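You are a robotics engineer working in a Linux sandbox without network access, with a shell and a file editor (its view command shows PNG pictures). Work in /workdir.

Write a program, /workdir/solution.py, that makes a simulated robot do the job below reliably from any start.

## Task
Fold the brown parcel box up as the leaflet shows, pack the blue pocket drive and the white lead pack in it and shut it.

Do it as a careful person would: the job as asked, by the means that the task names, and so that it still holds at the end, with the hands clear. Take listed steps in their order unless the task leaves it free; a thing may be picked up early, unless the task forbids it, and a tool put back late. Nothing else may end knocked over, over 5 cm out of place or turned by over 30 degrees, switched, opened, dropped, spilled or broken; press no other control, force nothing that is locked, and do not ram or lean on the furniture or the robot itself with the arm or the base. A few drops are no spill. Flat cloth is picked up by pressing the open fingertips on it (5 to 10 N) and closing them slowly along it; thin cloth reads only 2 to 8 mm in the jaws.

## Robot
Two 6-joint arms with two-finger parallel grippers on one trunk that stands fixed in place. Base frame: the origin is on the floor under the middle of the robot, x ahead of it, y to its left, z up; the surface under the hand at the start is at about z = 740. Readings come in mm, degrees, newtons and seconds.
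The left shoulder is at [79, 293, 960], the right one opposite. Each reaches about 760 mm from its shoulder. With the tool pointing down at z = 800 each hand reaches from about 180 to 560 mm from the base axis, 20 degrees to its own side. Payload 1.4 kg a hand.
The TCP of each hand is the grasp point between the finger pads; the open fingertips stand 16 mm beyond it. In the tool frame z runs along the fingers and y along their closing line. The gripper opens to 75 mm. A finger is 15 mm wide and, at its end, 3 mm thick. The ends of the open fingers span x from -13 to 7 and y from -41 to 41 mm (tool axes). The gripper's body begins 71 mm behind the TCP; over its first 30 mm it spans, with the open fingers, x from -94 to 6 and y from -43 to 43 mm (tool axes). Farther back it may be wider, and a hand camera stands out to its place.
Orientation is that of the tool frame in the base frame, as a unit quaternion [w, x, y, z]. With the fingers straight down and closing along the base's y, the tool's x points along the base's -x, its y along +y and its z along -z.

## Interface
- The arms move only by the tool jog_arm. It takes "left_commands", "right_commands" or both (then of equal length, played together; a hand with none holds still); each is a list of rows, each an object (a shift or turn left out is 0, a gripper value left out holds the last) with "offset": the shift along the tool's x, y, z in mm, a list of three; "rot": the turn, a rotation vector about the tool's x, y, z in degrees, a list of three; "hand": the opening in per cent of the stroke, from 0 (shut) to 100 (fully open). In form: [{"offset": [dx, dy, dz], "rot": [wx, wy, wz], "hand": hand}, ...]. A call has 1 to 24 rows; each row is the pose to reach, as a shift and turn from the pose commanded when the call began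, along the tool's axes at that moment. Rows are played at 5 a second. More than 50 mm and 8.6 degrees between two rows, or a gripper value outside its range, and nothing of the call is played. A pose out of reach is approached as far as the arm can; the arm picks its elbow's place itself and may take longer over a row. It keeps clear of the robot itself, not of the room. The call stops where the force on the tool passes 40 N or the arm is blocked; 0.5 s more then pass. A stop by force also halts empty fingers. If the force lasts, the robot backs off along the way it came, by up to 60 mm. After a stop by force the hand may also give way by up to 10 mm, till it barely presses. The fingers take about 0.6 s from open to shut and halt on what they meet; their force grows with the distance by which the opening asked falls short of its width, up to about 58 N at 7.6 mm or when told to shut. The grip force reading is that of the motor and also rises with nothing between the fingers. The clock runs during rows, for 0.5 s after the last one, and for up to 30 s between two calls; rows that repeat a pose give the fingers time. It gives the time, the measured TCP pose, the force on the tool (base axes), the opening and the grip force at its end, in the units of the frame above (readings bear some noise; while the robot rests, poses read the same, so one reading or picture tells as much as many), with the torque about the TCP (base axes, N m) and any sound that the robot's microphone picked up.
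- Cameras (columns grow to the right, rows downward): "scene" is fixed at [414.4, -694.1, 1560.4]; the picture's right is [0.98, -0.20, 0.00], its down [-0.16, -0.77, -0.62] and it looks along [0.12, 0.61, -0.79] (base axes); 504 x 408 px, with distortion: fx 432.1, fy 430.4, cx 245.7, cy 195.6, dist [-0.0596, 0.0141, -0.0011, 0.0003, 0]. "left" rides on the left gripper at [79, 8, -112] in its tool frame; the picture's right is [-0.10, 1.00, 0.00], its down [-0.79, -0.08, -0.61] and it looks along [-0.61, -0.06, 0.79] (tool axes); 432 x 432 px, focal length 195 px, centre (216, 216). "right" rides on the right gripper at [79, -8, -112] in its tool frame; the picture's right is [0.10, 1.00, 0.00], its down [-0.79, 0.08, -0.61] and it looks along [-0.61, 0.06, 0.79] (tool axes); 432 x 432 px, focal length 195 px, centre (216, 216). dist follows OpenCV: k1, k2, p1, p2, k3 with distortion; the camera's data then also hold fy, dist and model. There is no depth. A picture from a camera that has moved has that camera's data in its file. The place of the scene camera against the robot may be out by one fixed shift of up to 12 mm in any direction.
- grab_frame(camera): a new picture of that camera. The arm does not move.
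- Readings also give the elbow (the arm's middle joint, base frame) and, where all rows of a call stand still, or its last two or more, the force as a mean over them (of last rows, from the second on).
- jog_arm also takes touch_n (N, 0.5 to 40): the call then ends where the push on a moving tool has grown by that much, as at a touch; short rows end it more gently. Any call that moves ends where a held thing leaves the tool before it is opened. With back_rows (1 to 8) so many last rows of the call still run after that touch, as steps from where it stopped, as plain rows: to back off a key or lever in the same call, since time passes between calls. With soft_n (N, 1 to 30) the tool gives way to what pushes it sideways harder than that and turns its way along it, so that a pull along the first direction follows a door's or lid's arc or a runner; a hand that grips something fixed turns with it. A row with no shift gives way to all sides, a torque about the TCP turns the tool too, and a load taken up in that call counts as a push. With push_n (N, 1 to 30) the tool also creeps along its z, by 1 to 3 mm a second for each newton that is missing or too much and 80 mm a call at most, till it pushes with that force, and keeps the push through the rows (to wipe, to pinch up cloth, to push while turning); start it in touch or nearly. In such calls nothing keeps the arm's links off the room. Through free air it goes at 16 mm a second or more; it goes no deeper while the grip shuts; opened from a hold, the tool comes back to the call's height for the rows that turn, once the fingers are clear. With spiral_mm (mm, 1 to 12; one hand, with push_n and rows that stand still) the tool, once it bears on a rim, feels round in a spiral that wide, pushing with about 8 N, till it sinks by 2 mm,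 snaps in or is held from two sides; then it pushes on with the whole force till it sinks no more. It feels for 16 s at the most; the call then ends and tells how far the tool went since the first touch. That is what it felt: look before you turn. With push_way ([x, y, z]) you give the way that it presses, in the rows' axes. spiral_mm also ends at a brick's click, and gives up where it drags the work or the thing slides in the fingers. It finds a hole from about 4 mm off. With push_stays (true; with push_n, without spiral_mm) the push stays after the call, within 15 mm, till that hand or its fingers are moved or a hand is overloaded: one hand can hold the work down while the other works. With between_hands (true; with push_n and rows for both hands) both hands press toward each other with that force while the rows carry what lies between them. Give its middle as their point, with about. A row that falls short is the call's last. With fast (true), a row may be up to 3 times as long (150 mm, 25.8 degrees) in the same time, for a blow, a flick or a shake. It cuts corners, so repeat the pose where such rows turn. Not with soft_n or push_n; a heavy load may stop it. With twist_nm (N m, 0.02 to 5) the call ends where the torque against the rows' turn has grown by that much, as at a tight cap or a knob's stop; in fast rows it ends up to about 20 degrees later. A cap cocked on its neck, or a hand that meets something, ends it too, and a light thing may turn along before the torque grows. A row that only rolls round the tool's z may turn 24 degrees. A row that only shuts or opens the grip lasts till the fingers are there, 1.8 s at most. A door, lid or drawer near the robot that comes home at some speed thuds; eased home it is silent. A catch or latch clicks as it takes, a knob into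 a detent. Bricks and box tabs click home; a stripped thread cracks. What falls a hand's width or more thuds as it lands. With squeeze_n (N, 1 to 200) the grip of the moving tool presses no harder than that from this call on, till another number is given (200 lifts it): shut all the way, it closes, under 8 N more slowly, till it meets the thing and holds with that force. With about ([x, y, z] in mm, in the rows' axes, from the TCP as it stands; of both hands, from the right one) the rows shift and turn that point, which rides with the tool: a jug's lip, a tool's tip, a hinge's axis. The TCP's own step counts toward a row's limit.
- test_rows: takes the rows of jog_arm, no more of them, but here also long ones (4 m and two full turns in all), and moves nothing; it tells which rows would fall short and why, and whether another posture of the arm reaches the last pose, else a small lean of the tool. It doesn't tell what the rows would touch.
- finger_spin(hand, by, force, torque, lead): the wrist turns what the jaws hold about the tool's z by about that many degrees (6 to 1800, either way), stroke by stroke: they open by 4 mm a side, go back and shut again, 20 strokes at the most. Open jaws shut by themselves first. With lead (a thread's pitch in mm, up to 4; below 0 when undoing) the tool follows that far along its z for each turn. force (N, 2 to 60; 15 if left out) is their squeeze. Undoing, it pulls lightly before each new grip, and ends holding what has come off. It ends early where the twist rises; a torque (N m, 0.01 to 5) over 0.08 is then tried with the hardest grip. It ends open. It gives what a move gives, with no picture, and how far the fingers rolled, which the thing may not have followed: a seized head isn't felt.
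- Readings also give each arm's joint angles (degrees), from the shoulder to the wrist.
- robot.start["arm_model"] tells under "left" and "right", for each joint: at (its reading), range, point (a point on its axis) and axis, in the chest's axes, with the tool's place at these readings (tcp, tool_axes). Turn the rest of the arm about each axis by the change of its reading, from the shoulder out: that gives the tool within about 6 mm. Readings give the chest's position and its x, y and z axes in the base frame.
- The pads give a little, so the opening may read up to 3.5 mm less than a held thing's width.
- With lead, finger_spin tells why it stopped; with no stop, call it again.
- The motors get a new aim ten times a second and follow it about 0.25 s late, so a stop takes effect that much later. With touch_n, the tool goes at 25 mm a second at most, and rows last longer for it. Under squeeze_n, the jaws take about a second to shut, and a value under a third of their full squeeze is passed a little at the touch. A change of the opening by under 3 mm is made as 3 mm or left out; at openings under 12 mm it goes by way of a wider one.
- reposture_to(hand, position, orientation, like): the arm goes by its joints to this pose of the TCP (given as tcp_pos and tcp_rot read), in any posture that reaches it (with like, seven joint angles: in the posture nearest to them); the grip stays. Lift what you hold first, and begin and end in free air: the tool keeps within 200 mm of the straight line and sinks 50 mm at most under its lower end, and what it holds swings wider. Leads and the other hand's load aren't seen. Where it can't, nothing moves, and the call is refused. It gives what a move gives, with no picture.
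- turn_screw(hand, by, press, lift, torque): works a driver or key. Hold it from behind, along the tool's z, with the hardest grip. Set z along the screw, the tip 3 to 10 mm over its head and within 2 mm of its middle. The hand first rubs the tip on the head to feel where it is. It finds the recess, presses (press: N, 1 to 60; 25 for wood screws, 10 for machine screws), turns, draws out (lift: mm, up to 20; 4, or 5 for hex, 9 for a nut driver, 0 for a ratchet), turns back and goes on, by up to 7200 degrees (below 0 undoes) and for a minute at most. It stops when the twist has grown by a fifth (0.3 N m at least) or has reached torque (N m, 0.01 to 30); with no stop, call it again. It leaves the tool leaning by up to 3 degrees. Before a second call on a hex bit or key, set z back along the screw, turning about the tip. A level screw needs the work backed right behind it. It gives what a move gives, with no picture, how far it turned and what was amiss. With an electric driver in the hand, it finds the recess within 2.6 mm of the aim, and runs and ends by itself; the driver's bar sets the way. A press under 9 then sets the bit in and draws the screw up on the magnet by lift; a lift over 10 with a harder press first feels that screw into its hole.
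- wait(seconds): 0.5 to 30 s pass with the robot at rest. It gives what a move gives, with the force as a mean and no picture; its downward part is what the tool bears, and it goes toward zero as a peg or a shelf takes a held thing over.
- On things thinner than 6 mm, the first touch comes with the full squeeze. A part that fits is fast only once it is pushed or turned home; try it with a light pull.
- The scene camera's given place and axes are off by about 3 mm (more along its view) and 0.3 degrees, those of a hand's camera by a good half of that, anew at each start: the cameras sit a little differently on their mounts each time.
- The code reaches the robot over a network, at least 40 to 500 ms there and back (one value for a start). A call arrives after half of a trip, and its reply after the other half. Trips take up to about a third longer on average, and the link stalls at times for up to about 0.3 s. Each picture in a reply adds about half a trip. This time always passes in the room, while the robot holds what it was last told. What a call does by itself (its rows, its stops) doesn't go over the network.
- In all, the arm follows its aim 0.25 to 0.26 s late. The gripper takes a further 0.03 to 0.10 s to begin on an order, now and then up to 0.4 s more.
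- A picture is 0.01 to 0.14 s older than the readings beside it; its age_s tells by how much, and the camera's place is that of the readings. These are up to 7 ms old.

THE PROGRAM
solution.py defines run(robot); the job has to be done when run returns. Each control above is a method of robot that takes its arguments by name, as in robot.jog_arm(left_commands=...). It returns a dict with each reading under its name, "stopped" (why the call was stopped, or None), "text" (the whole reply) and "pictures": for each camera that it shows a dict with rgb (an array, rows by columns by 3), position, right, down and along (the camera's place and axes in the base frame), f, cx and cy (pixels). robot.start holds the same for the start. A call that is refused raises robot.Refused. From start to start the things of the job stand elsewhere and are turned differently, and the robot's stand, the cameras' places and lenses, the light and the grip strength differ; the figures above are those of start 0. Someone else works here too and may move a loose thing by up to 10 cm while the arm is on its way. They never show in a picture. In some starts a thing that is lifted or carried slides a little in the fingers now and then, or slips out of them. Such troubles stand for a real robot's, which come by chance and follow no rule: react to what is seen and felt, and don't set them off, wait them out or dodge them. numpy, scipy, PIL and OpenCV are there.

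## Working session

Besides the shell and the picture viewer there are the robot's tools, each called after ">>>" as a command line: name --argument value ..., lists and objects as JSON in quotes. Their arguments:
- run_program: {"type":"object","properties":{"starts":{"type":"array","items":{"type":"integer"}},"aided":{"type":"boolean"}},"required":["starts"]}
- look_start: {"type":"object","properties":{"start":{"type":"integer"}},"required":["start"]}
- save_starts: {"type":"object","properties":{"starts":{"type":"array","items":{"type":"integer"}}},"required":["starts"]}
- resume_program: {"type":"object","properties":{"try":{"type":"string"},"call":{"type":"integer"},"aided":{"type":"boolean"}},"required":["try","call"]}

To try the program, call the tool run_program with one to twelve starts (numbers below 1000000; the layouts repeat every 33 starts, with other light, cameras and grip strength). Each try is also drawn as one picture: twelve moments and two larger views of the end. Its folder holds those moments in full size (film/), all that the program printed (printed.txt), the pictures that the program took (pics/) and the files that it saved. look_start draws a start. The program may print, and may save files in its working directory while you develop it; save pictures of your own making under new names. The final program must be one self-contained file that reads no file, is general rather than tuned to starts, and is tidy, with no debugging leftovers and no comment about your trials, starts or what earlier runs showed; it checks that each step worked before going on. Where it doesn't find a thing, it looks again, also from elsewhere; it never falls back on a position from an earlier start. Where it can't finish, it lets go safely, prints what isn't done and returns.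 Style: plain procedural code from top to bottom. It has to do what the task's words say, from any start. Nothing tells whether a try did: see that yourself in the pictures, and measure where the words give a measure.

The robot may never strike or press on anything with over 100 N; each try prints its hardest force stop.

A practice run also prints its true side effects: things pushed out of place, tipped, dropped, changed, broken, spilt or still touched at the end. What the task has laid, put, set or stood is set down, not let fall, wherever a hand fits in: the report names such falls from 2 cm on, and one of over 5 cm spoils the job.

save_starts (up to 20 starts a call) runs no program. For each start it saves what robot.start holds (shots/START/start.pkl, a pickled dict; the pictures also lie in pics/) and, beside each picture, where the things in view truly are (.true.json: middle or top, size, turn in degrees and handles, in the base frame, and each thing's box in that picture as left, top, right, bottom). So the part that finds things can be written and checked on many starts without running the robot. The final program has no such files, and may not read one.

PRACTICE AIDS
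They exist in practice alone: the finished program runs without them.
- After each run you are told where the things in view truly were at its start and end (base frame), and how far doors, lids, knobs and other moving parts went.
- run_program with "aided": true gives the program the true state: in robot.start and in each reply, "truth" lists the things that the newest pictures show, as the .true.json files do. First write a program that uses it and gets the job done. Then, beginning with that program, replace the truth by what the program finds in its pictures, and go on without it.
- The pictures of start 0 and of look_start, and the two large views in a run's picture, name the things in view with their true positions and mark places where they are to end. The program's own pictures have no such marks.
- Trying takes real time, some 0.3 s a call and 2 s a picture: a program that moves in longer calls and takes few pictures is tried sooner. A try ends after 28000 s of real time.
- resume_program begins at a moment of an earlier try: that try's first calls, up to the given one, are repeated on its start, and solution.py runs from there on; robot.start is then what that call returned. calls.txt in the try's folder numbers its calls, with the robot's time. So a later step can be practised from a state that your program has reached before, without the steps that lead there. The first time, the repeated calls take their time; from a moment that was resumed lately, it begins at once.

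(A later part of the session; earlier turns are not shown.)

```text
truly, parts that move: brown parcel box back wall turns from 90 (shut) to 0 (open) degrees: -0 at the start, -0 to 0.1 on the way, -0 at the end; brown parcel box right back ear turns from 90 (shut) to 0 (open) degrees: 0 at the start, 0 to 0.6 on the way, 0.6 at the end; brown parcel box right side turns from 90 (shut) to 0 (open) degrees: 0 at the start, 0 to 0.4 on the way, 0.4 at the end; brown parcel box left back ear turns from 90 (shut) to 0 (open) degrees: 0 at the start, -1.2 to 0.3 on the way, -1.2 at the end; brown parcel box left side turns from 90 (shut) to 0 (open) degrees: 0 at the start, 0 to 134.4 on the way, 82.1 at the end; brown parcel box lid turns from 90 (shut) to 0 (open) degrees: 0 at the start, -0.1 to 0 on the way, 0 at the end; brown parcel box front wall turns from 90 (shut) to 0 (open) degrees: -0 at the start, -0 to 0.3 on the way, 0.2 at the end; brown parcel box right lid wing turns from 90 (shut) to 0 (open) degrees: 0 at the start, 0 to 0.3 on the way, 0.3 at the end

start 64: the program ran to its end; ended at 1093 s after 505 calls; force stops 0; side effects: none; picture: runs/077_start64/film.png
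truly, at the start (base frame, mm): brown parcel box middle [442.0, -123.0, 741.0], turned -147.0 degrees; blue pocket drive middle [456.0, 182.0, 748.0], turned 124.0 degrees; brown parcel box inside top [443.0, -124.0, 743.0], turned -147.0 degrees; white lead pack middle [342.0, 141.0, 750.0], turned -100.0 degrees; brown parcel box right lid wing middle [476.0, -353.0, 741.0], turned to 0.0 degrees (shut 90.0, open 0.0); brown parcel box right back ear middle [410.0, -271.0, 741.0], turned to 0.0 degrees (shut 90.0, open 0.0); brown parcel box lid flap middle [609.0, -376.0, 741.0], turned to 0.0 degrees (shut 90.0, open 0.0); brown parcel box lid middle [556.0, -296.0, 741.0], turned to 0.0 degrees (shut 90.0, open 0.0); brown parcel box right side middle [351.0, -183.0, 741.0], turned to 0.0 degrees (shut 90.0, open 0.0); brown parcel box back wall middle [500.0, -211.0, 741.0], turned to -0.0 degrees (shut 90.0, open 0.0)
truly, at the end (base frame, mm): brown parcel box back wall middle [390.0, -192.0, 766.0], turned to 87.8 degrees (shut 90.0, open 0.0); brown parcel box lid middle [398.0, -117.0, 789.0], turned to 93.4 degrees (shut 90.0, open 0.0); brown parcel box right side middle [315.0, -101.0, 766.0], turned to 90.0 degrees (shut 90.0, open 0.0); brown parcel box left lid wing middle [477.0, -123.0, 770.0], turned to 90.7 degrees (shut 90.0, open 0.0); brown parcel box left side middle [483.0, -119.0, 766.0], turned to 89.4 degrees (shut 90.0, open 0.0)
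truly, parts that move: brown parcel box right lid wing turns from 90 (shut) to 0 (open) degrees: 0 at the start, 0 to 134.2 on the way, 90.3 at the end; brown parcel box right back ear turns from 90 (shut) to 0 (open) degrees: 0 at the start, -1.3 to 171.4 on the way, 89.5 at the end; brown parcel box lid flap turns from 90 (shut) to 0 (open) degrees: 0 at the start, 0 to 132.2 on the way, 86.4 at the end; brown parcel box lid turns from 90 (shut) to 0 (open) degrees: 0 at the start, -0.4 to 93.4 on the way, 93.4 at the end; brown parcel box right side turns from 90 (shut) to 0 (open) degrees: 0 at the start, 0 to 135 on the way, 90 at the end; brown parcel box back wall turns from 90 (shut) to 0 (open) degrees: -0 at the start, -0.5 to 90.6 on the way, 87.8 at the end; brown parcel box inner wall turns from 90 (shut) to 0 (open) degrees: 0 at the start, -0.1 to 110.3 on the way, 92.2 at the end; brown parcel box left front ear turns from 90 (shut) to 0 (open) degrees: -0 at the start, -0.9 to 172 on the way, 89.6 at the end

start 34: the program ran to its end; ended at 1233 s after 573 calls; force stops 0; side effects: none; picture: runs/077_start34/film.png
truly, at the start (base frame, mm): brown parcel box middle [473.0, -213.0, 741.0], turned 170.0 degrees; blue pocket drive middle [705.0, 28.0, 748.0], turned -50.0 degrees; brown parcel box inside top [473.0, -214.0, 743.0], turned 170.0 degrees; white lead pack middle [517.0, 82.0, 750.0], turned 52.0 degrees; brown parcel box right side middle [366.0, -194.0, 741.0], turned to 0.0 degrees (shut 90.0, open 0.0); brown parcel box right back ear middle [348.0, -298.0, 741.0], turned to 0.0 degrees (shut 90.0, open 0.0); brown parcel box right front ear middle [385.0, -88.0, 741.0], turned to -0.0 degrees (shut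 90.0, open 0.0); brown parcel box back wall middle [455.0, -317.0, 741.0], turned to -0.0 degrees (shut 90.0, open 0.0); brown parcel box right lid wing middle [340.0, -403.0, 741.0], turned to 0.0 degrees (shut 90.0, open 0.0); brown parcel box front wall middle [491.0, -108.0, 741.0], turned to -0.0 degrees (shut 90.0, open 0.0); brown parcel box lid middle [438.0, -417.0, 741.0], turned to 0.0 degrees (shut 90.0, open 0.0); brown parcel box wall top middle [496.0, -81.0, 741.0], turned to -0.0 degrees (shut 90.0, open 0.0); brown parcel box inner wall middle [501.0, -54.0, 741.0], turned to 0.0 degrees (shut 90.0, open 0.0); brown parcel box left side middle [580.0, -231.0, 741.0], turned to 0.0 degrees (shut 90.0, open 0.0); brown parcel box left back ear middle [562.0, -335.0, 741.0], turned to 0.0 degrees (shut 90.0, open 0.0); brown parcel box left front ear middle [599.0, -125.0, 741.0], turned to -0.0 degrees (shut 90.0, open 0.0)
truly, at the end (base frame, mm): brown parcel box middle [370.0, -2.0, 741.0], turned -154.0 degrees; blue pocket drive middle [417.0, -78.0, 780.0], turned -84.0 degrees; brown parcel box inside top [371.0, -3.0, 743.0], turned -154.0 degrees; white lead pack middle [402.0, 5.0, 753.0], turned -69.0 degrees; brown parcel box left lid wing middle [528.0, -145.0, 800.0], turned to 91.1 degrees (shut 90.0, open 0.0); brown parcel box left back ear middle [458.0, -51.0, 766.0], turned to 79.1 degrees (shut 90.0, open 0.0); brown parcel box lid middle [458.0, -182.0, 781.0], turned to -0.5 degrees (shut 90.0, open 0.0); brown parcel box back wall middle [416.0, -96.0, 749.0], turned to 18.7 degrees (shut 90.0, open 0.0); brown parcel box right back ear middle [353.0, -96.0, 766.0], turned to 91.5 degrees (shut 90.0, open 0.0); brown parcel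 box left side middle [446.0, 35.0, 766.0], turned to 89.0 degrees (shut 90.0, open 0.0); brown parcel box right lid wing middle [385.0, -214.0, 800.0], turned to 90.3 degrees (shut 90.0, open 0.0); brown parcel box lid flap middle [493.0, -253.0, 824.0], turned to 53.4 degrees (shut 90.0, open 0.0); brown parcel box right side middle [294.0, -38.0, 766.0], turned to 90.0 degrees (shut 90.0, open 0.0); brown parcel box wall top middle [336.0, 69.0, 791.0], turned to 87.7 degrees (shut 90.0, open 0.0); brown parcel box inner wall middle [337.0, 66.0, 767.0], turned to 91.5 degrees (shut 90.0, open 0.0); brown parcel box front wall middle [334.0, 72.0, 766.0], turned to 89.4 degrees (shut 90.0, open 0.0)
truly, parts that move: brown parcel box right side turns from 90 (shut) to 0 (open) degrees: 0 at the start, 0 to 134.1 on the way, 90 at the end; brown parcel box right back ear turns from 90 (shut) to 0 (open) degrees: 0 at the start, -1.3 to 172 on the way, 91.5 at the end; brown parcel box right front ear turns from 90 (shut) to 0 (open) degrees: -0 at the start, -1.3 to 171.9 on the way, 89.6 at the end; brown parcel box back wall turns from 90 (shut) to 0 (open) degrees: -0 at the start, -0.7 to 72.8 on the way, 18.7 at the end; brown parcel box right lid wing turns from 90 (shut) to 0 (open) degrees: 0 at the start, 0 to 144.2 on the way, 90.3 at the end; brown parcel box front wall turns from 90 (shut) to 0 (open) degrees: -0 at the start, -0 to 93 on the way, 89.4 at the end; brown parcel box lid turns from 90 (shut) to 0 (open) degrees: 0 at the start, -1.6 to 6.1 on the way, -0.5 at the end; brown parcel box wall top turns from 90 (shut) to 0 (open) degrees: -0 at the start, -0.1 to 94.1 on the way, 87.7 at the end

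start 36: the program ran to its end; ended at 1396 s after 588 calls; force stops 3, the hardest at 54 N; side effects: none; picture: runs/077_start36/film.png
truly, at the start (base frame, mm): brown parcel box middle [530.0, -216.0, 741.0], turned 19.0 degrees; blue pocket drive middle [510.0, 257.0, 748.0], turned -13.0 degrees; brown parcel box inside top [530.0, -214.0, 743.0], turned 19.0 degrees; white lead pack middle [362.0, 261.0, 750.0], turned 112.0 degrees; brown parcel box left front ear middle [462.0, -353.0, 741.0], turned to -0.0 degrees (shut 90.0, open 0.0); brown parcel box left side middle [427.0, -251.0, 741.0], turned to 0.0 degrees (shut 90.0, open 0.0); brown parcel box inner wall middle [582.0, -369.0, 741.0], turned to 0.0 degrees (shut 90.0, open 0.0); brown parcel box wall top middle [573.0, -343.0, 741.0], turned to -0.0 degrees (shut 90.0, open 0.0); brown parcel box front wall middle [564.0, -317.0, 741.0], turned to -0.0 degrees (shut 90.0, open 0.0); brown parcel box left back ear middle [393.0, -151.0, 741.0], turned to 0.0 degrees (shut 90.0, open 0.0)
truly, at the end (base frame, mm): brown parcel box middle [451.0, -2.0, 741.0], turned -12.0 degrees; blue pocket drive middle [418.0, 39.0, 774.0], turned -105.0 degrees; brown parcel box inside top [451.0, 0.0, 743.0], turned -12.0 degrees; white lead pack middle [487.0, -9.0, 753.0], turned 78.0 degrees; brown parcel box lid flap middle [509.0, 275.0, 800.0], turned to 70.9 degrees (shut 90.0, open 0.0); brown parcel box left lid wing middle [415.0, 214.0, 786.0], turned to 90.6 degrees (shut 90.0, open 0.0); brown parcel box lid middle [493.0, 198.0, 767.0], turned to -2.8 degrees (shut 90.0, open 0.0); brown parcel box right lid wing middle [570.0, 182.0, 786.0], turned to 91.2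 degrees (shut 90.0, open 0.0); brown parcel box left back ear middle [412.0, 88.0, 765.0], turned to 85.9 degrees (shut 90.0, open 0.0); brown parcel box back wall middle [472.0, 101.0, 747.0], turned to 13.2 degrees (shut 90.0, open 0.0); brown parcel box right back ear middle [522.0, 61.0, 766.0], turned to 94.2 degrees (shut 90.0, open 0.0); brown parcel box left side middle [369.0, 15.0, 766.0], turned to 91.5 degrees (shut 90.0, open 0.0); ring binder middle [831.0, 325.0, 899.0], turned -90.0 degrees; ring binder middle [828.0, 410.0, 899.0], turned -90.0 degrees; brown parcel box wall top middle [434.0, -79.0, 791.0], turned to 89.6 degrees (shut 90.0, open 0.0); brown parcel box right side middle [533.0, -20.0, 766.0], turned to 89.2 degrees (shut 90.0, open 0.0)
truly, parts that move: brown parcel box left front ear turns from 90 (shut) to 0 (open) degrees: -0 at the start, -1.1 to 169.3 on the way, 89.6 at the end; brown parcel box left side turns from 90 (shut) to 0 (open) degrees: 0 at the start, 0 to 134.2 on the way, 91.5 at the end; brown parcel box inner wall turns from 90 (shut) to 0 (open) degrees: 0 at the start, 0 to 108.9 on the way, 89.6 at the end; brown parcel box wall top turns from 90 (shut) to 0 (open) degrees: -0 at the start, -0 to 90.5 on the way, 89.6 at the end; brown parcel box front wall turns from 90 (shut) to 0 (open) degrees: -0 at the start, -0 to 94 on the way, 89.4 at the end; brown parcel box left back ear turns from 90 (shut) to 0 (open) degrees: 0 at the start, -1.1 to 172 on the way, 85.9 at the end; brown parcel box lid flap turns from 90 (shut) to 0 (open) degrees: 0 at the start, 0 to 135.6 on the way, 70.9 at the end; brown parcel box back wall turns from 90 (shut) to 0 (open) degrees: -0 at the start, -0.6 to 69.2 on the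 way, 13.2 at the end

start 40: the program ran to its end; ended at 1263 s after 590 calls; force stops 0; side effects: none; picture: runs/077_start40/film.png
truly, at the start (base frame, mm): brown parcel box middle [483.0, -43.0, 741.0], turned -172.0 degrees; blue pocket drive middle [561.0, 262.0, 748.0], turned -153.0 degrees; brown parcel box inside top [484.0, -45.0, 743.0], turned -172.0 degrees; white lead pack middle [374.0, 235.0, 750.0], turned -160.0 degrees; brown parcel box lid flap middle [525.0, -344.0, 741.0], turned to 0.0 degrees (shut 90.0, open 0.0); brown parcel box right lid wing middle [415.0, -265.0, 741.0], turned to 0.0 degrees (shut 90.0, open 0.0); brown parcel box lid middle [512.0, -249.0, 741.0], turned to 0.0 degrees (shut 90.0, open 0.0); brown parcel box right back ear middle [390.0, -163.0, 741.0], turned to 0.0 degrees (shut 90.0, open 0.0); brown parcel box left lid wing middle [610.0, -238.0, 741.0], turned to 0.0 degrees (shut 90.0, open 0.0); brown parcel box back wall middle [498.0, -149.0, 741.0], turned to -0.0 degrees (shut 90.0, open 0.0)
truly, at the end (base frame, mm): brown parcel box back wall middle [374.0, -172.0, 766.0], turned to 87.4 degrees (shut 90.0, open 0.0); brown parcel box lid middle [377.0, -96.0, 790.0], turned to 93.0 degrees (shut 90.0, open 0.0); brown parcel box right lid wing middle [298.0, -90.0, 771.0], turned to 90.2 degrees (shut 90.0, open 0.0); brown parcel box right side middle [293.0, -86.0, 766.0], turned to 89.8 degrees (shut 90.0, open 0.0); brown parcel box left side middle [461.0, -93.0, 766.0], turned to 89.3 degrees (shut 90.0, open 0.0); brown parcel box wall top middle [380.0, -11.0, 791.0], turned to 86.5 degrees (shut 90.0, open 0.0); brown parcel box front wall middle [380.0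, -7.0, 766.0], turned to 89.4 degrees (shut 90.0, open 0.0); brown parcel box lid flap middle [380.0, -19.0, 769.0], turned to 86.7 degrees (shut 90.0, open 0.0)
truly, parts that move: brown parcel box lid flap turns from 90 (shut) to 0 (open) degrees: 0 at the start, 0 to 131.6 on the way, 86.7 at the end; brown parcel box right lid wing turns from 90 (shut) to 0 (open) degrees: 0 at the start, 0 to 126.2 on the way, 90.2 at the end; brown parcel box lid turns from 90 (shut) to 0 (open) degrees: 0 at the start, -0.3 to 93 on the way, 93 at the end; brown parcel box right back ear turns from 90 (shut) to 0 (open) degrees: 0 at the start, -1.2 to 170.3 on the way, 89.4 at the end; brown parcel box left lid wing turns from 90 (shut) to 0 (open) degrees: 0 at the start, 0 to 138.5 on the way, 89.6 at the end; brown parcel box back wall turns from 90 (shut) to 0 (open) degrees: -0 at the start, -0.6 to 90.5 on the way, 87.4 at the end; brown parcel box inner wall turns from 90 (shut) to 0 (open) degrees: 0 at the start, 0 to 111.5 on the way, 92.6 at the end; brown parcel box wall top turns from 90 (shut) to 0 (open) degrees: -0 at the start, -0.1 to 93.2 on the way, 86.5 at the end

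start 45: the program ran to its end; ended at 1256 s after 547 calls; force stops 1, the hardest at 40 N; side effects: none; picture: runs/077_start45/film.png
truly, at the start (base frame, mm): brown parcel box middle [481.0, -172.0, 741.0], turned -180.0 degrees; blue pocket drive middle [595.0, 264.0, 748.0], turned -133.0 degrees; brown parcel box inside top [481.0, -174.0, 743.0], turned -180.0 degrees; white lead pack middle [401.0, 112.0, 750.0], turned 152.0 degrees; brown parcel box right lid wing middle [384.0, -383.0, 741.0], turned to 0.0 degrees (shut 90.0, open 0.0); brown parcel box right back ear middle [373.0, -278.0, 741.0], turned to 0.0 degrees (shut 90.0, open 0.0); brown parcel box lid flap middle [483.0, -476.0, 741.0], turned to 0.0 degrees (shut 90.0, open 0.0); brown parcel box lid middle [482.0, -379.0, 741.0], turned to 0.0 degrees (shut 90.0, open 0.0); brown parcel box back wall middle [482.0, -278.0, 741.0], turned to -0.0 degrees (shut 90.0, open 0.0); brown parcel box right side middle [373.0, -173.0, 741.0], turned to 0.0 degrees (shut 90.0, open 0.0); brown parcel box left lid wing middle [581.0, -382.0, 741.0], turned to 0.0 degrees (shut 90.0, open 0.0)
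truly, at the end (base frame, mm): brown parcel box middle [395.0, -103.0, 741.0], turned 179.0 degrees; blue pocket drive middle [360.0, -102.0, 751.0], turned 90.0 degrees; brown parcel box inside top [395.0, -105.0, 743.0], turned 179.0 degrees; white lead pack middle [430.0, -108.0, 753.0], turned 89.0 degrees; brown parcel box lid flap middle [394.0, -167.0, 941.0], turned to 43.8 degrees (shut 90.0, open 0.0); brown parcel box lid middle [393.0, -200.0, 855.0], turned to 50.8 degrees (shut 90.0, open 0.0); brown parcel box wall top middle [397.0, -25.0, 791.0], turned to 88.1 degrees (shut 90.0, open 0.0); brown parcel box right lid wing middle [314.0, -179.0, 854.0], turned to 88.8 degrees (shut 90.0, open 0.0); brown parcel box left lid wing middle [474.0, -182.0, 854.0], turned to 88.9 degrees (shut 90.0, open 0.0); brown parcel box front wall middle [397.0, -21.0, 766.0], turned to 89.4 degrees (shut 90.0, open 0.0); brown parcel box back wall middle [393.0, -200.0, 761.0], turned to 51.2 degrees (shut 90.0, open 0.0); brown parcel box left side middle [480.0, -105.0, 766.0], turned to 89.2 degrees (shut 90.0, open 0.0); brown parcel box right back ear middle [337.0, -181.0, 766.0], turned to 88.8 degrees (shut 90.0, open 0.0); brown parcel box right side middle [311.0, -101.0, 766.0], turned to 89.2 degrees (shut 90.0, open 0.0); brown parcel box left back ear middle [451.0, -183.0, 766.0], turned to 88.9 degrees (shut 90.0, open 0.0)
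truly, parts that move: brown parcel box right lid wing turns from 90 (shut) to 0 (open) degrees: 0 at the start, 0 to 139.2 on the way, 88.8 at the end; brown parcel box right back ear turns from 90 (shut) to 0 (open) degrees: 0 at the start, -1.7 to 172 on the way, 88.8 at the end; brown parcel box lid flap turns from 90 (shut) to 0 (open) degrees: 0 at the start, 0 to 113.4 on the way, 43.8 at the end; brown parcel box lid turns from 90 (shut) to 0 (open) degrees: 0 at the start, -0.3 to 85.3 on the way, 50.8 at the end; brown parcel box back wall turns from 90 (shut) to 0 (open) degrees: -0 at the start, -0.5 to 90.6 on the way, 51.2 at the end; brown parcel box right side turns from 90 (shut) to 0 (open) degrees: 0 at the start, 0 to 128.4 on the way, 89.2 at the end; brown parcel box left lid wing turns from 90 (shut) to 0 (open) degrees: 0 at the start, 0 to 130.8 on the way, 88.9 at the end; brown parcel box left back ear turns from 90 (shut) to 0 (open) degrees: 0 at the start, -1.3 to 172 on the way, 88.9 at the end

start 41: the program ran to its end; ended at 1322 s after 587 calls; force stops 1, the hardest at 40 N; side effects: none; picture: runs/077_start41/film.png
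truly, at the start (base frame, mm): brown parcel box middle [466.0, -115.0, 741.0], turned -4.0 degrees; blue pocket drive middle [597.0, 238.0, 748.0], turned -138.0 degrees; brown parcel box inside top [467.0, -113.0, 743.0], turned -4.0 degrees; white lead pack middle [364.0, 299.0, 750.0], turned -27.0 degrees; brown parcel box left lid wing middle [382.0, 102.0, 741.0], turned to 0.0 degrees (shut 90.0, open 0.0); brown parcel box lid flap middle [487.0, 189.0, 741.0], turned to 0.0 degrees (shut 90.0, open 0.0); brown parcel box lid middle [480.0, 92.0, 741.0], turned to 0.0 degrees (shut 90.0, open 0.0); brown parcel box left back ear middle [365.0, -2.0, 741.0], turned to 0.0 degrees (shut 90.0, open 0.0); brown parcel box right lid wing middle [579.0, 89.0, 741.0], turned to 0.0 degrees (shut 90.0, open 0.0); brown parcel box back wall middle [474.0, -8.0, 741.0], turned to -0.0 degrees (shut 90.0, open 0.0); brown parcel box left front ear middle [351.0, -215.0, 741.0], turned to -0.0 degrees (shut 90.0, open 0.0); brown parcel box inner wall middle [456.0, -276.0, 741.0], turned to 0.0 degrees (shut 90.0, open 0.0); brown parcel box right back ear middle [582.0, -16.0, 741.0], turned to 0.0 degrees (shut 90.0, open 0.0); brown parcel box wall top middle [458.0, -248.0, 741.0], turned to -0.0 degrees (shut 90.0, open 0.0); brown parcel box left side middle [358.0, -107.0, 741.0], turned to 0.0 degrees (shut 90.0, open 0.0); brown parcel box front wall middle [459.0, -221.0, 741.0], turned to -0.0 degrees (shut 90.0, open 0.0)
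truly, at the end (base frame, mm): brown parcel box wall top middle [334.0, -139.0, 791.0], turned to 88.6 degrees (shut 90.0, open 0.0); brown parcel box front wall middle [334.0, -142.0, 766.0], turned to 89.4 degrees (shut 90.0, open 0.0); brown parcel box back wall middle [370.0, 18.0, 766.0], turned to 87.4 degrees (shut 90.0, open 0.0); brown parcel box lid middle [353.0, -55.0, 790.0], turned to 92.7 degrees (shut 90.0, open 0.0); brown parcel box right side middle [434.0, -81.0, 766.0], turned to 89.2 degrees (shut 90.0, open 0.0); brown parcel box left side middle [270.0, -44.0, 766.0], turned to 89.9 degrees (shut 90.0, open 0.0)
truly, parts that move: brown parcel box left lid wing turns from 90 (shut) to 0 (open) degrees: 0 at the start, 0 to 133.9 on the way, 89.7 at the end; brown parcel box lid flap turns from 90 (shut) to 0 (open) degrees: 0 at the start, 0 to 133.3 on the way, 87 at the end; brown parcel box lid turns from 90 (shut) to 0 (open) degrees: 0 at the start, -0.9 to 92.7 on the way, 92.7 at the end; brown parcel box left back ear turns from 90 (shut) to 0 (open) degrees: 0 at the start, -0.6 to 170.9 on the way, 89.4 at the end; brown parcel box right lid wing turns from 90 (shut) to 0 (open) degrees: 0 at the start, 0 to 135.4 on the way, 89.8 at the end; brown parcel box back wall turns from 90 (shut) to 0 (open) degrees: -0 at the start, -0.6 to 90.6 on the way, 87.4 at the end; brown parcel box left front ear turns from 90 (shut) to 0 (open) degrees: -0 at the start, -0.6 to 172 on the way, 89.6 at the end; brown parcel box inner wall turns from 90 (shut) to 0 (open) degrees: 0 at the start, -0.1 to 111.2 on the way, 90.5 at the end

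start 55: the program ran to its end; ended at 1182 s after 535 calls; force stops 0; side effects: none; picture: runs/077_start55/film.png
truly, at the start (base frame, mm): brown parcel box middle [479.0, -118.0, 741.0], turned -150.0 degrees; blue pocket drive middle [664.0, 227.0, 748.0], turned -12.0 degrees; brown parcel box inside top [479.0, -120.0, 743.0], turned -150.0 degrees; white lead pack middle [643.0, 78.0, 750.0], turned -112.0 degrees; brown parcel box right side middle [384.0, -172.0, 741.0], turned to 0.0 degrees (shut 90.0, open 0.0); brown parcel box right front ear middle [331.0, -79.0, 741.0], turned to -0.0 degrees (shut 90.0, open 0.0); brown parcel box right back ear middle [437.0, -264.0, 741.0], turned to 0.0 degrees (shut 90.0, open 0.0); brown parcel box front wall middle [426.0, -26.0, 741.0], turned to -0.0 degrees (shut 90.0, open 0.0); brown parcel box wall top middle [412.0, -2.0, 741.0], turned to -0.0 degrees (shut 90.0, open 0.0); brown parcel box back wall middle [531.0, -210.0, 741.0], turned to -0.0 degrees (shut 90.0, open 0.0); brown parcel box inner wall middle [398.0, 22.0, 741.0], turned to 0.0 degrees (shut 90.0, open 0.0); brown parcel box right lid wing middle [498.0, -350.0, 741.0], turned to 0.0 degrees (shut 90.0, open 0.0); brown parcel box left side middle [573.0, -64.0, 741.0], turned to 0.0 degrees (shut 90.0, open 0.0); brown parcel box left front ear middle [519.0, 29.0, 741.0], turned to -0.0 degrees (shut 90.0, open 0.0); brown parcel box lid middle [582.0, -298.0, 741.0], turned to 0.0 degrees (shut 90.0, open 0.0); brown parcel box left back ear middle [625.0, -156.0, 741.0], turned to 0.0 degrees (shut 90.0, open 0.0)
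truly, at the end (base frame, mm): brown parcel box back wall middle [440.0, -141.0, 766.0], turned to 87.6 degrees (shut 90.0, open 0.0); brown parcel box wall top middle [442.0, 20.0, 791.0], turned to 86.8 degrees (shut 90.0, open 0.0); brown parcel box front wall middle [442.0, 24.0, 766.0], turned to 89.4 degrees (shut 90.0, open 0.0); brown parcel box right lid wing middle [362.0, -61.0, 771.0], turned to 90.1 degrees (shut 90.0, open 0.0); brown parcel box inner wall middle [442.0, 17.0, 767.0], turned to 92.4 degrees (shut 90.0, open 0.0); brown parcel box right side middle [357.0, -57.0, 766.0], turned to 90.0 degrees (shut 90.0, open 0.0); brown parcel box lid flap middle [442.0, 12.0, 769.0], turned to 86.6 degrees (shut 90.0, open 0.0); brown parcel box lid middle [441.0, -65.0, 790.0], turned to 93.1 degrees (shut 90.0, open 0.0)
truly, parts that move: brown parcel box right side turns from 90 (shut) to 0 (open) degrees: 0 at the start, 0 to 133.8 on the way, 90 at the end; brown parcel box right front ear turns from 90 (shut) to 0 (open) degrees: -0 at the start, -1 to 172 on the way, 89.6 at the end; brown parcel box right back ear turns from 90 (shut) to 0 (open) degrees: 0 at the start, -1 to 172 on the way, 90 at the end; brown parcel box front wall turns from 90 (shut) to 0 (open) degrees: -0 at the start, -0 to 93.5 on the way, 89.4 at the end; brown parcel box wall top turns from 90 (shut) to 0 (open) degrees: -0 at the start, -0 to 93.7 on the way, 86.8 at the end; brown parcel box back wall turns from 90 (shut) to 0 (open) degrees: -0 at the start, -1 to 90.5 on the way, 87.6 at the end; brown parcel box inner wall turns from 90 (shut) to 0 (open) degrees: 0 at the start, 0 to 111.5 on the way, 92.4 at the end; brown parcel box right lid wing turns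 from 90 (shut) to 0 (open) degrees: 0 at the start, 0 to 142.9 on the way, 90.1 at the end

start 62: the program ran to its end; ended at 1162 s after 515 calls; force stops 1, the hardest at 40 N; side effects: none; picture: runs/077_start62/film.png
truly, at the start (base frame, mm): brown parcel box middle [457.0, -164.0, 741.0], turned -152.0 degrees; blue pocket drive middle [488.0, 108.0, 748.0], turned -31.0 degrees; brown parcel box inside top [458.0, -165.0, 743.0], turned -152.0 degrees; white lead pack middle [349.0, 128.0, 750.0], turned 22.0 degrees; brown parcel box right front ear middle [311.0, -120.0, 741.0], turned to -0.0 degrees (shut 90.0, open 0.0); brown parcel box right side middle [361.0, -215.0, 741.0], turned to 0.0 degrees (shut 90.0, open 0.0); brown parcel box front wall middle [407.0, -70.0, 741.0], turned to -0.0 degrees (shut 90.0, open 0.0); brown parcel box wall top middle [394.0, -45.0, 741.0], turned to -0.0 degrees (shut 90.0, open 0.0); brown parcel box inner wall middle [381.0, -21.0, 741.0], turned to 0.0 degrees (shut 90.0, open 0.0); brown parcel box right back ear middle [411.0, -308.0, 741.0], turned to 0.0 degrees (shut 90.0, open 0.0); brown parcel box left front ear middle [503.0, -18.0, 741.0], turned to -0.0 degrees (shut 90.0, open 0.0); brown parcel box back wall middle [507.0, -257.0, 741.0], turned to -0.0 degrees (shut 90.0, open 0.0); brown parcel box left side middle [553.0, -113.0, 741.0], turned to 0.0 degrees (shut 90.0, open 0.0); brown parcel box left back ear middle [603.0, -206.0, 741.0], turned to 0.0 degrees (shut 90.0, open 0.0); brown parcel box right lid wing middle [469.0, -396.0, 741.0], turned to 0.0 degrees (shut 90.0, open 0.0); brown parcel box lid middle [555.0, -347.0, 741.0], turned to 0.0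 degrees (shut 90.0, open 0.0)
truly, at the end (base frame, mm): brown parcel box back wall middle [376.0, -186.0, 766.0], turned to 87.5 degrees (shut 90.0, open 0.0); brown parcel box lid middle [383.0, -110.0, 789.0], turned to 93.5 degrees (shut 90.0, open 0.0); brown parcel box right lid wing middle [304.0, -101.0, 770.0], turned to 89.6 degrees (shut 90.0, open 0.0); brown parcel box right side middle [299.0, -96.0, 766.0], turned to 89.5 degrees (shut 90.0, open 0.0); brown parcel box left side middle [467.0, -110.0, 766.0], turned to 89.4 degrees (shut 90.0, open 0.0); brown parcel box wall top middle [390.0, -25.0, 791.0], turned to 90.2 degrees (shut 90.0, open 0.0)
truly, parts that move: brown parcel box right front ear turns from 90 (shut) to 0 (open) degrees: -0 at the start, -1.2 to 172 on the way, 89.6 at the end; brown parcel box right side turns from 90 (shut) to 0 (open) degrees: 0 at the start, 0 to 127.6 on the way, 89.5 at the end; brown parcel box front wall turns from 90 (shut) to 0 (open) degrees: -0 at the start, -0 to 92.6 on the way, 89.4 at the end; brown parcel box wall top turns from 90 (shut) to 0 (open) degrees: -0 at the start, -0 to 93.7 on the way, 90.2 at the end; brown parcel box inner wall turns from 90 (shut) to 0 (open) degrees: 0 at the start, 0 to 107.5 on the way, 89 at the end; brown parcel box right back ear turns from 90 (shut) to 0 (open) degrees: 0 at the start, -1.2 to 172 on the way, 89.4 at the end; brown parcel box left front ear turns from 90 (shut) to 0 (open) degrees: -0 at the start, -1.3 to 172 on the way, 89.6 at the end; brown parcel box back wall turns from 90 (shut) to 0 (open) degrees: -0 at the start, -1.7 to 90.5 on the way, 87.5 at the end

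start 53: the program ran to its end; ended at 1277 s after 535 calls; force stops 2, the hardest at 60 N; side effects: none; picture: runs/077_start53/film.png
truly, at the start (base frame, mm): brown parcel box middle [347.0, -20.0, 741.0], turned -170.0 degrees; blue pocket drive middle [370.0, 213.0, 748.0], turned 14.0 degrees; brown parcel box inside top [347.0, -22.0, 743.0], turned -170.0 degrees; white lead pack middle [261.0, 299.0, 750.0], turned 100.0 degrees; brown parcel box right side middle [240.0, -39.0, 741.0], turned to 0.0 degrees (shut 90.0, open 0.0); brown parcel box right front ear middle [221.0, 67.0, 741.0], turned to -0.0 degrees (shut 90.0, open 0.0); brown parcel box front wall middle [328.0, 85.0, 741.0], turned to -0.0 degrees (shut 90.0, open 0.0); brown parcel box right back ear middle [259.0, -143.0, 741.0], turned to 0.0 degrees (shut 90.0, open 0.0); brown parcel box back wall middle [366.0, -125.0, 741.0], turned to -0.0 degrees (shut 90.0, open 0.0); brown parcel box wall top middle [323.0, 112.0, 741.0], turned to -0.0 degrees (shut 90.0, open 0.0); brown parcel box inner wall middle [319.0, 139.0, 741.0], turned to 0.0 degrees (shut 90.0, open 0.0); brown parcel box left side middle [454.0, -1.0, 741.0], turned to 0.0 degrees (shut 90.0, open 0.0); brown parcel box left front ear middle [435.0, 105.0, 741.0], turned to -0.0 degrees (shut 90.0, open 0.0); brown parcel box left back ear middle [472.0, -105.0, 741.0], turned to 0.0 degrees (shut 90.0, open 0.0); brown parcel box right lid wing middle [287.0, -244.0, 741.0], turned to 0.0 degrees (shut 90.0, open 0.0); brown parcel box lid middle [384.0, -224.0, 741.0], turned to 0.0 degrees (shut 90.0, open 0.0)
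truly, at the end (base frame, mm): brown parcel box wall top middle [352.0, 82.0, 791.0], turned to 89.6 degrees (shut 90.0, open 0.0); brown parcel box front wall middle [352.0, 85.0, 766.0], turned to 89.4 degrees (shut 90.0, open 0.0); brown parcel box back wall middle [369.0, -78.0, 766.0], turned to 87.6 degrees (shut 90.0, open 0.0); brown parcel box lid middle [361.0, -3.0, 789.0], turned to 93.5 degrees (shut 90.0, open 0.0); brown parcel box right side middle [277.0, -5.0, 766.0], turned to 90.0 degrees (shut 90.0, open 0.0); ring binder middle [731.0, 375.0, 899.0], turned -90.0 degrees; ring binder middle [728.0, 460.0, 899.0], turned -90.0 degrees; brown parcel box left side middle [444.0, 13.0, 766.0], turned to 89.4 degrees (shut 90.0, open 0.0)
truly, parts that move: brown parcel box right side turns from 90 (shut) to 0 (open) degrees: 0 at the start, 0 to 135.1 on the way, 90 at the end; brown parcel box right front ear turns from 90 (shut) to 0 (open) degrees: -0 at the start, -1.3 to 172 on the way, 89.6 at the end; brown parcel box front wall turns from 90 (shut) to 0 (open) degrees: -0 at the start, -0 to 96.1 on the way, 89.4 at the end; brown parcel box right back ear turns from 90 (shut) to 0 (open) degrees: 0 at the start, -1.4 to 172 on the way, 90.9 at the end; brown parcel box back wall turns from 90 (shut) to 0 (open) degrees: -0 at the start, -0.7 to 90.6 on the way, 87.6 at the end; brown parcel box wall top turns from 90 (shut) to 0 (open) degrees: -0 at the start, -0.1 to 89.9 on the way, 89.6 at the end; brown parcel box inner wall turns from 90 (shut) to 0 (open) degrees: 0 at the start, 0 to 110.4 on the way, 89.6 at the end; brown parcel box left side turns from 90 (shut) to 0 (open) degrees: 0 at the start, 0 to 135 on the way, 89.4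 at the end
```

```bash
cd /workdir; python3 so2.py 077 | cut -c1-420; for s in 49 63; do cat runs/077_start$s/printed.txt | tail; tail -3 runs/077_start$s/calls.txt; ls runs/077_start$s; done
```

```text
## 077_start34
|1@49,t111  |2@58,t139  |3@191,t469  |4@280,t628 !318 lock click, click']  |5@333,t739  |6@461,t1032  |7@486,t1082 
530 t1165 LOOK FAILED [456 -24 186] err [ 78.7 -24.9 -20.5]
Packing the pocket drive: the pocket drive lay elsewhere.
541 t1183 LOOK FAILED [456 -24 186] err [ 78.7 -24.9 -20.5]
Packing the pocket drive: the pocket drive lay elsewhere.
552 t1199 LOOK FAILED [456 -24 186] err [ 78.7 -24.9 -20.5]
Packing the pocket drive: the pocket drive lay elsewhere.
562 t1215 LOOK FAILED [456 -24 186] err [ 78.7 -24.9 -20.5]
Packing the pocket drive: the pocket drive lay elsewhere.
573 t1233 LOOK FAILED [456 -24 186] err [ 78.7 -24.9 -20.5]
FAILED Packing the pocket drive did not work B19 be+:92 be-:79 fl53 F89 fe+:90 fe-:90 I92 s+:90 s-:89 T88 w+:90 w-:91
## 077_start36
|1@52,t131  |2@52,t131  |3@190,t505  |4@262,t645 !296 lock row 13 (right): the force on the tool passed its limi 
Locking the front wall: stopped in row 13 (right hand): the force on the tool passed its limit at 54 N (the readings are from after the stop); the commanded pose is now the measured one.
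 !297 back_off row 3 (right): the force on the tool passed its limit !320 lock click, click', 'row 9 (left): 40N  |5@343,t849  |6@477,t1192  |7@502,t1250 
Packing the pocket drive: the pocket drive lay elsewhere.
Packing the pocket drive: the pocket drive lay elsewhere.
Packing the pocket drive: the pocket drive lay elsewhere.
Packing the pocket drive: the pocket drive lay elsewhere.
FAILED Packing the pocket drive did not work B13 be+:86 be-:94 fl71 F89 fe+:90 fe-:90 I90 L-3 s+:92 s-:89 T90 w+:91 w-:91
## 077_start40
|1@52,t114  |2@52,t114 !153 carry_box right out of reach, approached as far as the arm can: row 1 (row !163 carry_box right out of reach, approached as far as the arm can: row 1 (row 
176 t401 LOOK FAILED [ 372 -120  174] err [-52.5   1.7  -1.1]
  |3@252,t573  |4@333,t715 !368 lock click, click']  |5@383,t820  |6@504,t1068  |7@522,t1102  |8@548,t1157 
spoil True
567 t1207 LOOK FAILED [378 -86 178] err [-0.6  1.6 -0.2] L=91(45)
END t 1263.0 B87 be+:89 be-:89 fl87 F89 fe+:90 fe-:90 I93 L93 s+:90 s-:89 T86 w+:90 w-:90 {'brown': array([377., -89., 178.,   1.,   0.]), 'blue ': array([344., -87.,  88.,  11.,   0.]), 'white': array([414., -94.,  88.,  13.,   0
## 077_start41
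Calibrating the arms: the blank was moved.
  |1@95,t226  |2@95,t226 !174 act row 6 (right): 40N  |3@248,t584  |4@330,t731 !377 front_press click, click']  |5@384,t858  |6@492,t1104  |7@517,t1153  |8@546,t1214 
spoil False
565 t1266 LOOK FAILED [359 -60 347] err [-1.4 -1.1 -0. ] L=91(46)
END t 1322.4 B87 be+:89 be-:89 fl87 F89 fe+:90 fe-:90 I90 L93 s+:90 s-:89 T89 w+:90 w-:90 {'brown': array([352., -62., -13.,   1.,   0.]), 'blue ': array([326., -33.,  78.,  11.,   0.]), 'white': array([ 388.,  -65., -103.,   13.,
## 077_start45
|1@52,t122  |2@61,t148 !83 act row 16 (right): 40N  |3@184,t451  |4@267,t608 !304 lock click, click']  |5@319,t724  |6@404,t914  |7@422,t950  |8@459,t1031 
spoil True
478 t1086 LOOK FAILED [394 -85 178] err [-0.9  0.3 -0.3] L=91(47)
499 t1139 LOOK FAILED [393 -86 179] err [-1.9  3.2  0. ] L=91(49)
520 t1193 LOOK FAILED [394 -90 179] err [-0.6  4.5 -0.8] L=91(50)
541 t1247 LOOK FAILED [393 -95 179] err [ 0.   4.3 -0.5] L=91(51)
FAILED Shutting the lid did not work B51 be+:89 be-:89 fl44 F89 fe+:90 fe-:90 I91 L51 s+:89 s-:89 T88 w+:89 w-:89
## 077_start49
|1@48,t108  |2@70,t163
## 077_start53
|1@50,t130  |2@68,t179  |3@187,t491  |4@258,t626 !290 lock row 13 (left): the force on the tool passed its limit 
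Locking the front wall: stopped in row 13 (left hand): the force on the tool passed its limit at 60 N (the readings are from after the stop); the commanded pose is now the measured one.
 !291 back_off row 3 (left): the force on the tool passed its limit  !312 lock right out of reach, approached as far as the arm can: row 5 (row 
Locking the front wall: a pose was out of reach.
 !315 back_off click, click']  |5@335,t813  |6@450,t1081  |7@476,t1140 
Packing the pocket drive: stopped in row 6 (left hand): the held thing left the tool; the commanded pose is now the measured one.
  |8@514,t1220 
spoil False
END t 1276.5 B88 be+:91 be-:91 fl86 F89 fe+:90 fe-:90 I90 L94 s+:90 s-:89 T90 w+:90 w-:91 {'brown': array([ 360.,    4., -174.,    1.,    0.]), 'blue ': array([323.,   0., -84.,  11.,   0.]), 'white': array([395.,   8.,  96.,  13.
## 077_start54
|1@50,t128  |2@80,t201 !109 act row 16 (right): 40N !137 act row 5 (right): 40N  |3@196,t477  |4@268,t611 !305 lock right out of reach, approached as far as the arm can: row 5 (row  |5@323,t733  |6@422,t961  |7@438,t997  |8@463,t1051 
spoil False
END t 1111.8 B88 be+:91 be-:91 fl87 F89 fe+:90 fe-:90 I91 L93 s+:89 s-:89 T88 w+:91 w-:91 {'brown': array([ 390., -108.,  173.,    1.,    0.]), 'blue ': array([ 353., -107.,  -98.,   11.,    0.]), 'white': array([ 423., -117.,   8
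## 077_start55
|1@49,t111  |2@49,t111  |3@170,t384  |4@251,t529 !303 lock click, click']  |5@320,t684  |6@442,t977  |7@468,t1031  |8@514,t1124 
spoil False
END t 1182.0 B88 be+:90 be-:90 fl87 F89 fe+:90 fe-:90 I92 L93 s+:90 s-:89 T87 w+:90 w-:91 {'brown': array([441., -58., 179.,   1.,   0.]), 'blue ': array([407., -59., -91.,  11.,   0.]), 'white': array([476., -62., -91.,  13.,   0
## 077_start62
|1@50,t117  |2@50,t117 !87 act row 6 (right): 40N !134 act right out of reach, approached as far as the arm can: row 3 (row  |3@164,t382  |4@247,t540 !284 lock click, click'] 
290 t637 LOOK FAILED [ 386 -133  180] err [-30.7   8.  -57.5]
  |5@321,t708 410[359,-101,187]E11 w-=44(66);  |6@425,t942  |7@441,t977  |8@464,t1029 
spoil True
493 t1105 LOOK FAILED [ 382 -105  175] err [ 0.8 -0.6  0.2] L=91(47)
 498[382,-109,176]E4 B=50(50) L=47(47) fl=51(52); 
END t 1162.3 B88 be+:89 be-:89 fl86 F89 fe+:90 fe-:90 I89 L94 s+:90 s-:89 T90 w+:90 w-:91 {'brown': array([ 383., -103.,  175.,    1.,    0.]), 'blue ': array([350., -99., -95.,  11.,   0.]), 'white': array([ 418., -110.,  -95.,
## 077_start63
|1@52,t120  |2@70,t165 !127 act row 3 (right): 40N
## 077_start64
|1@50,t112  |2@50,t112  |3@185,t430  |4@256,t552 !302 lock right out of reach, approached as far as the arm can: row 5 (row 
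Locking the front wall: a pose was out of reach.
  |5@325,t699  |6@434,t934  |7@450,t966  |8@474,t1015 
spoil False
END t 1093.2 B88 be+:90 be-:90 fl86 F89 fe+:90 fe-:90 I92 L93 s+:90 s-:89 T87 w+:90 w-:91 {'brown': array([ 399., -110.,  174.,    1.,    0.]), 'blue ': array([ 365., -107.,   83.,   11.,    0.]), 'white': array([ 433., -120.,  -9
135 327.9 s jog_arm
136 330.2 s jog_arm
137 330.3 s grab_frame
calls.txt
film
film.png
out.txt
pics
printed.txt
solution.py
state0.pkl
state1.pkl
state2.pkl
142 320.0 s grab_frame
143 321.3 s jog_arm
144 321.4 s grab_frame
calls.txt
film
film.png
out.txt
pics
printed.txt
solution.py
state0.pkl
state1.pkl
state2.pkl
```

```bash
cd /workdir && free -m; cat /sys/fs/cgroup/memory.max /sys/fs/cgroup/memory.peak /sys/fs/cgroup/memory.events 2>/dev/null; tail -4 runs/077_start49/out.txt runs/077_start63/out.txt; cat runs/077_start49/printed.txt runs/077_start63/printed.txt; /usr/bin/time -v python3 mock.py 63 2>&1 | grep -i "maximum res\|cpu"
```

```text
               total        used        free      shared  buff/cache   available
Mem:            3984         370        2756          13        1095        3614
Swap:              0           0           0tail: option used in invalid context -- 4
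```

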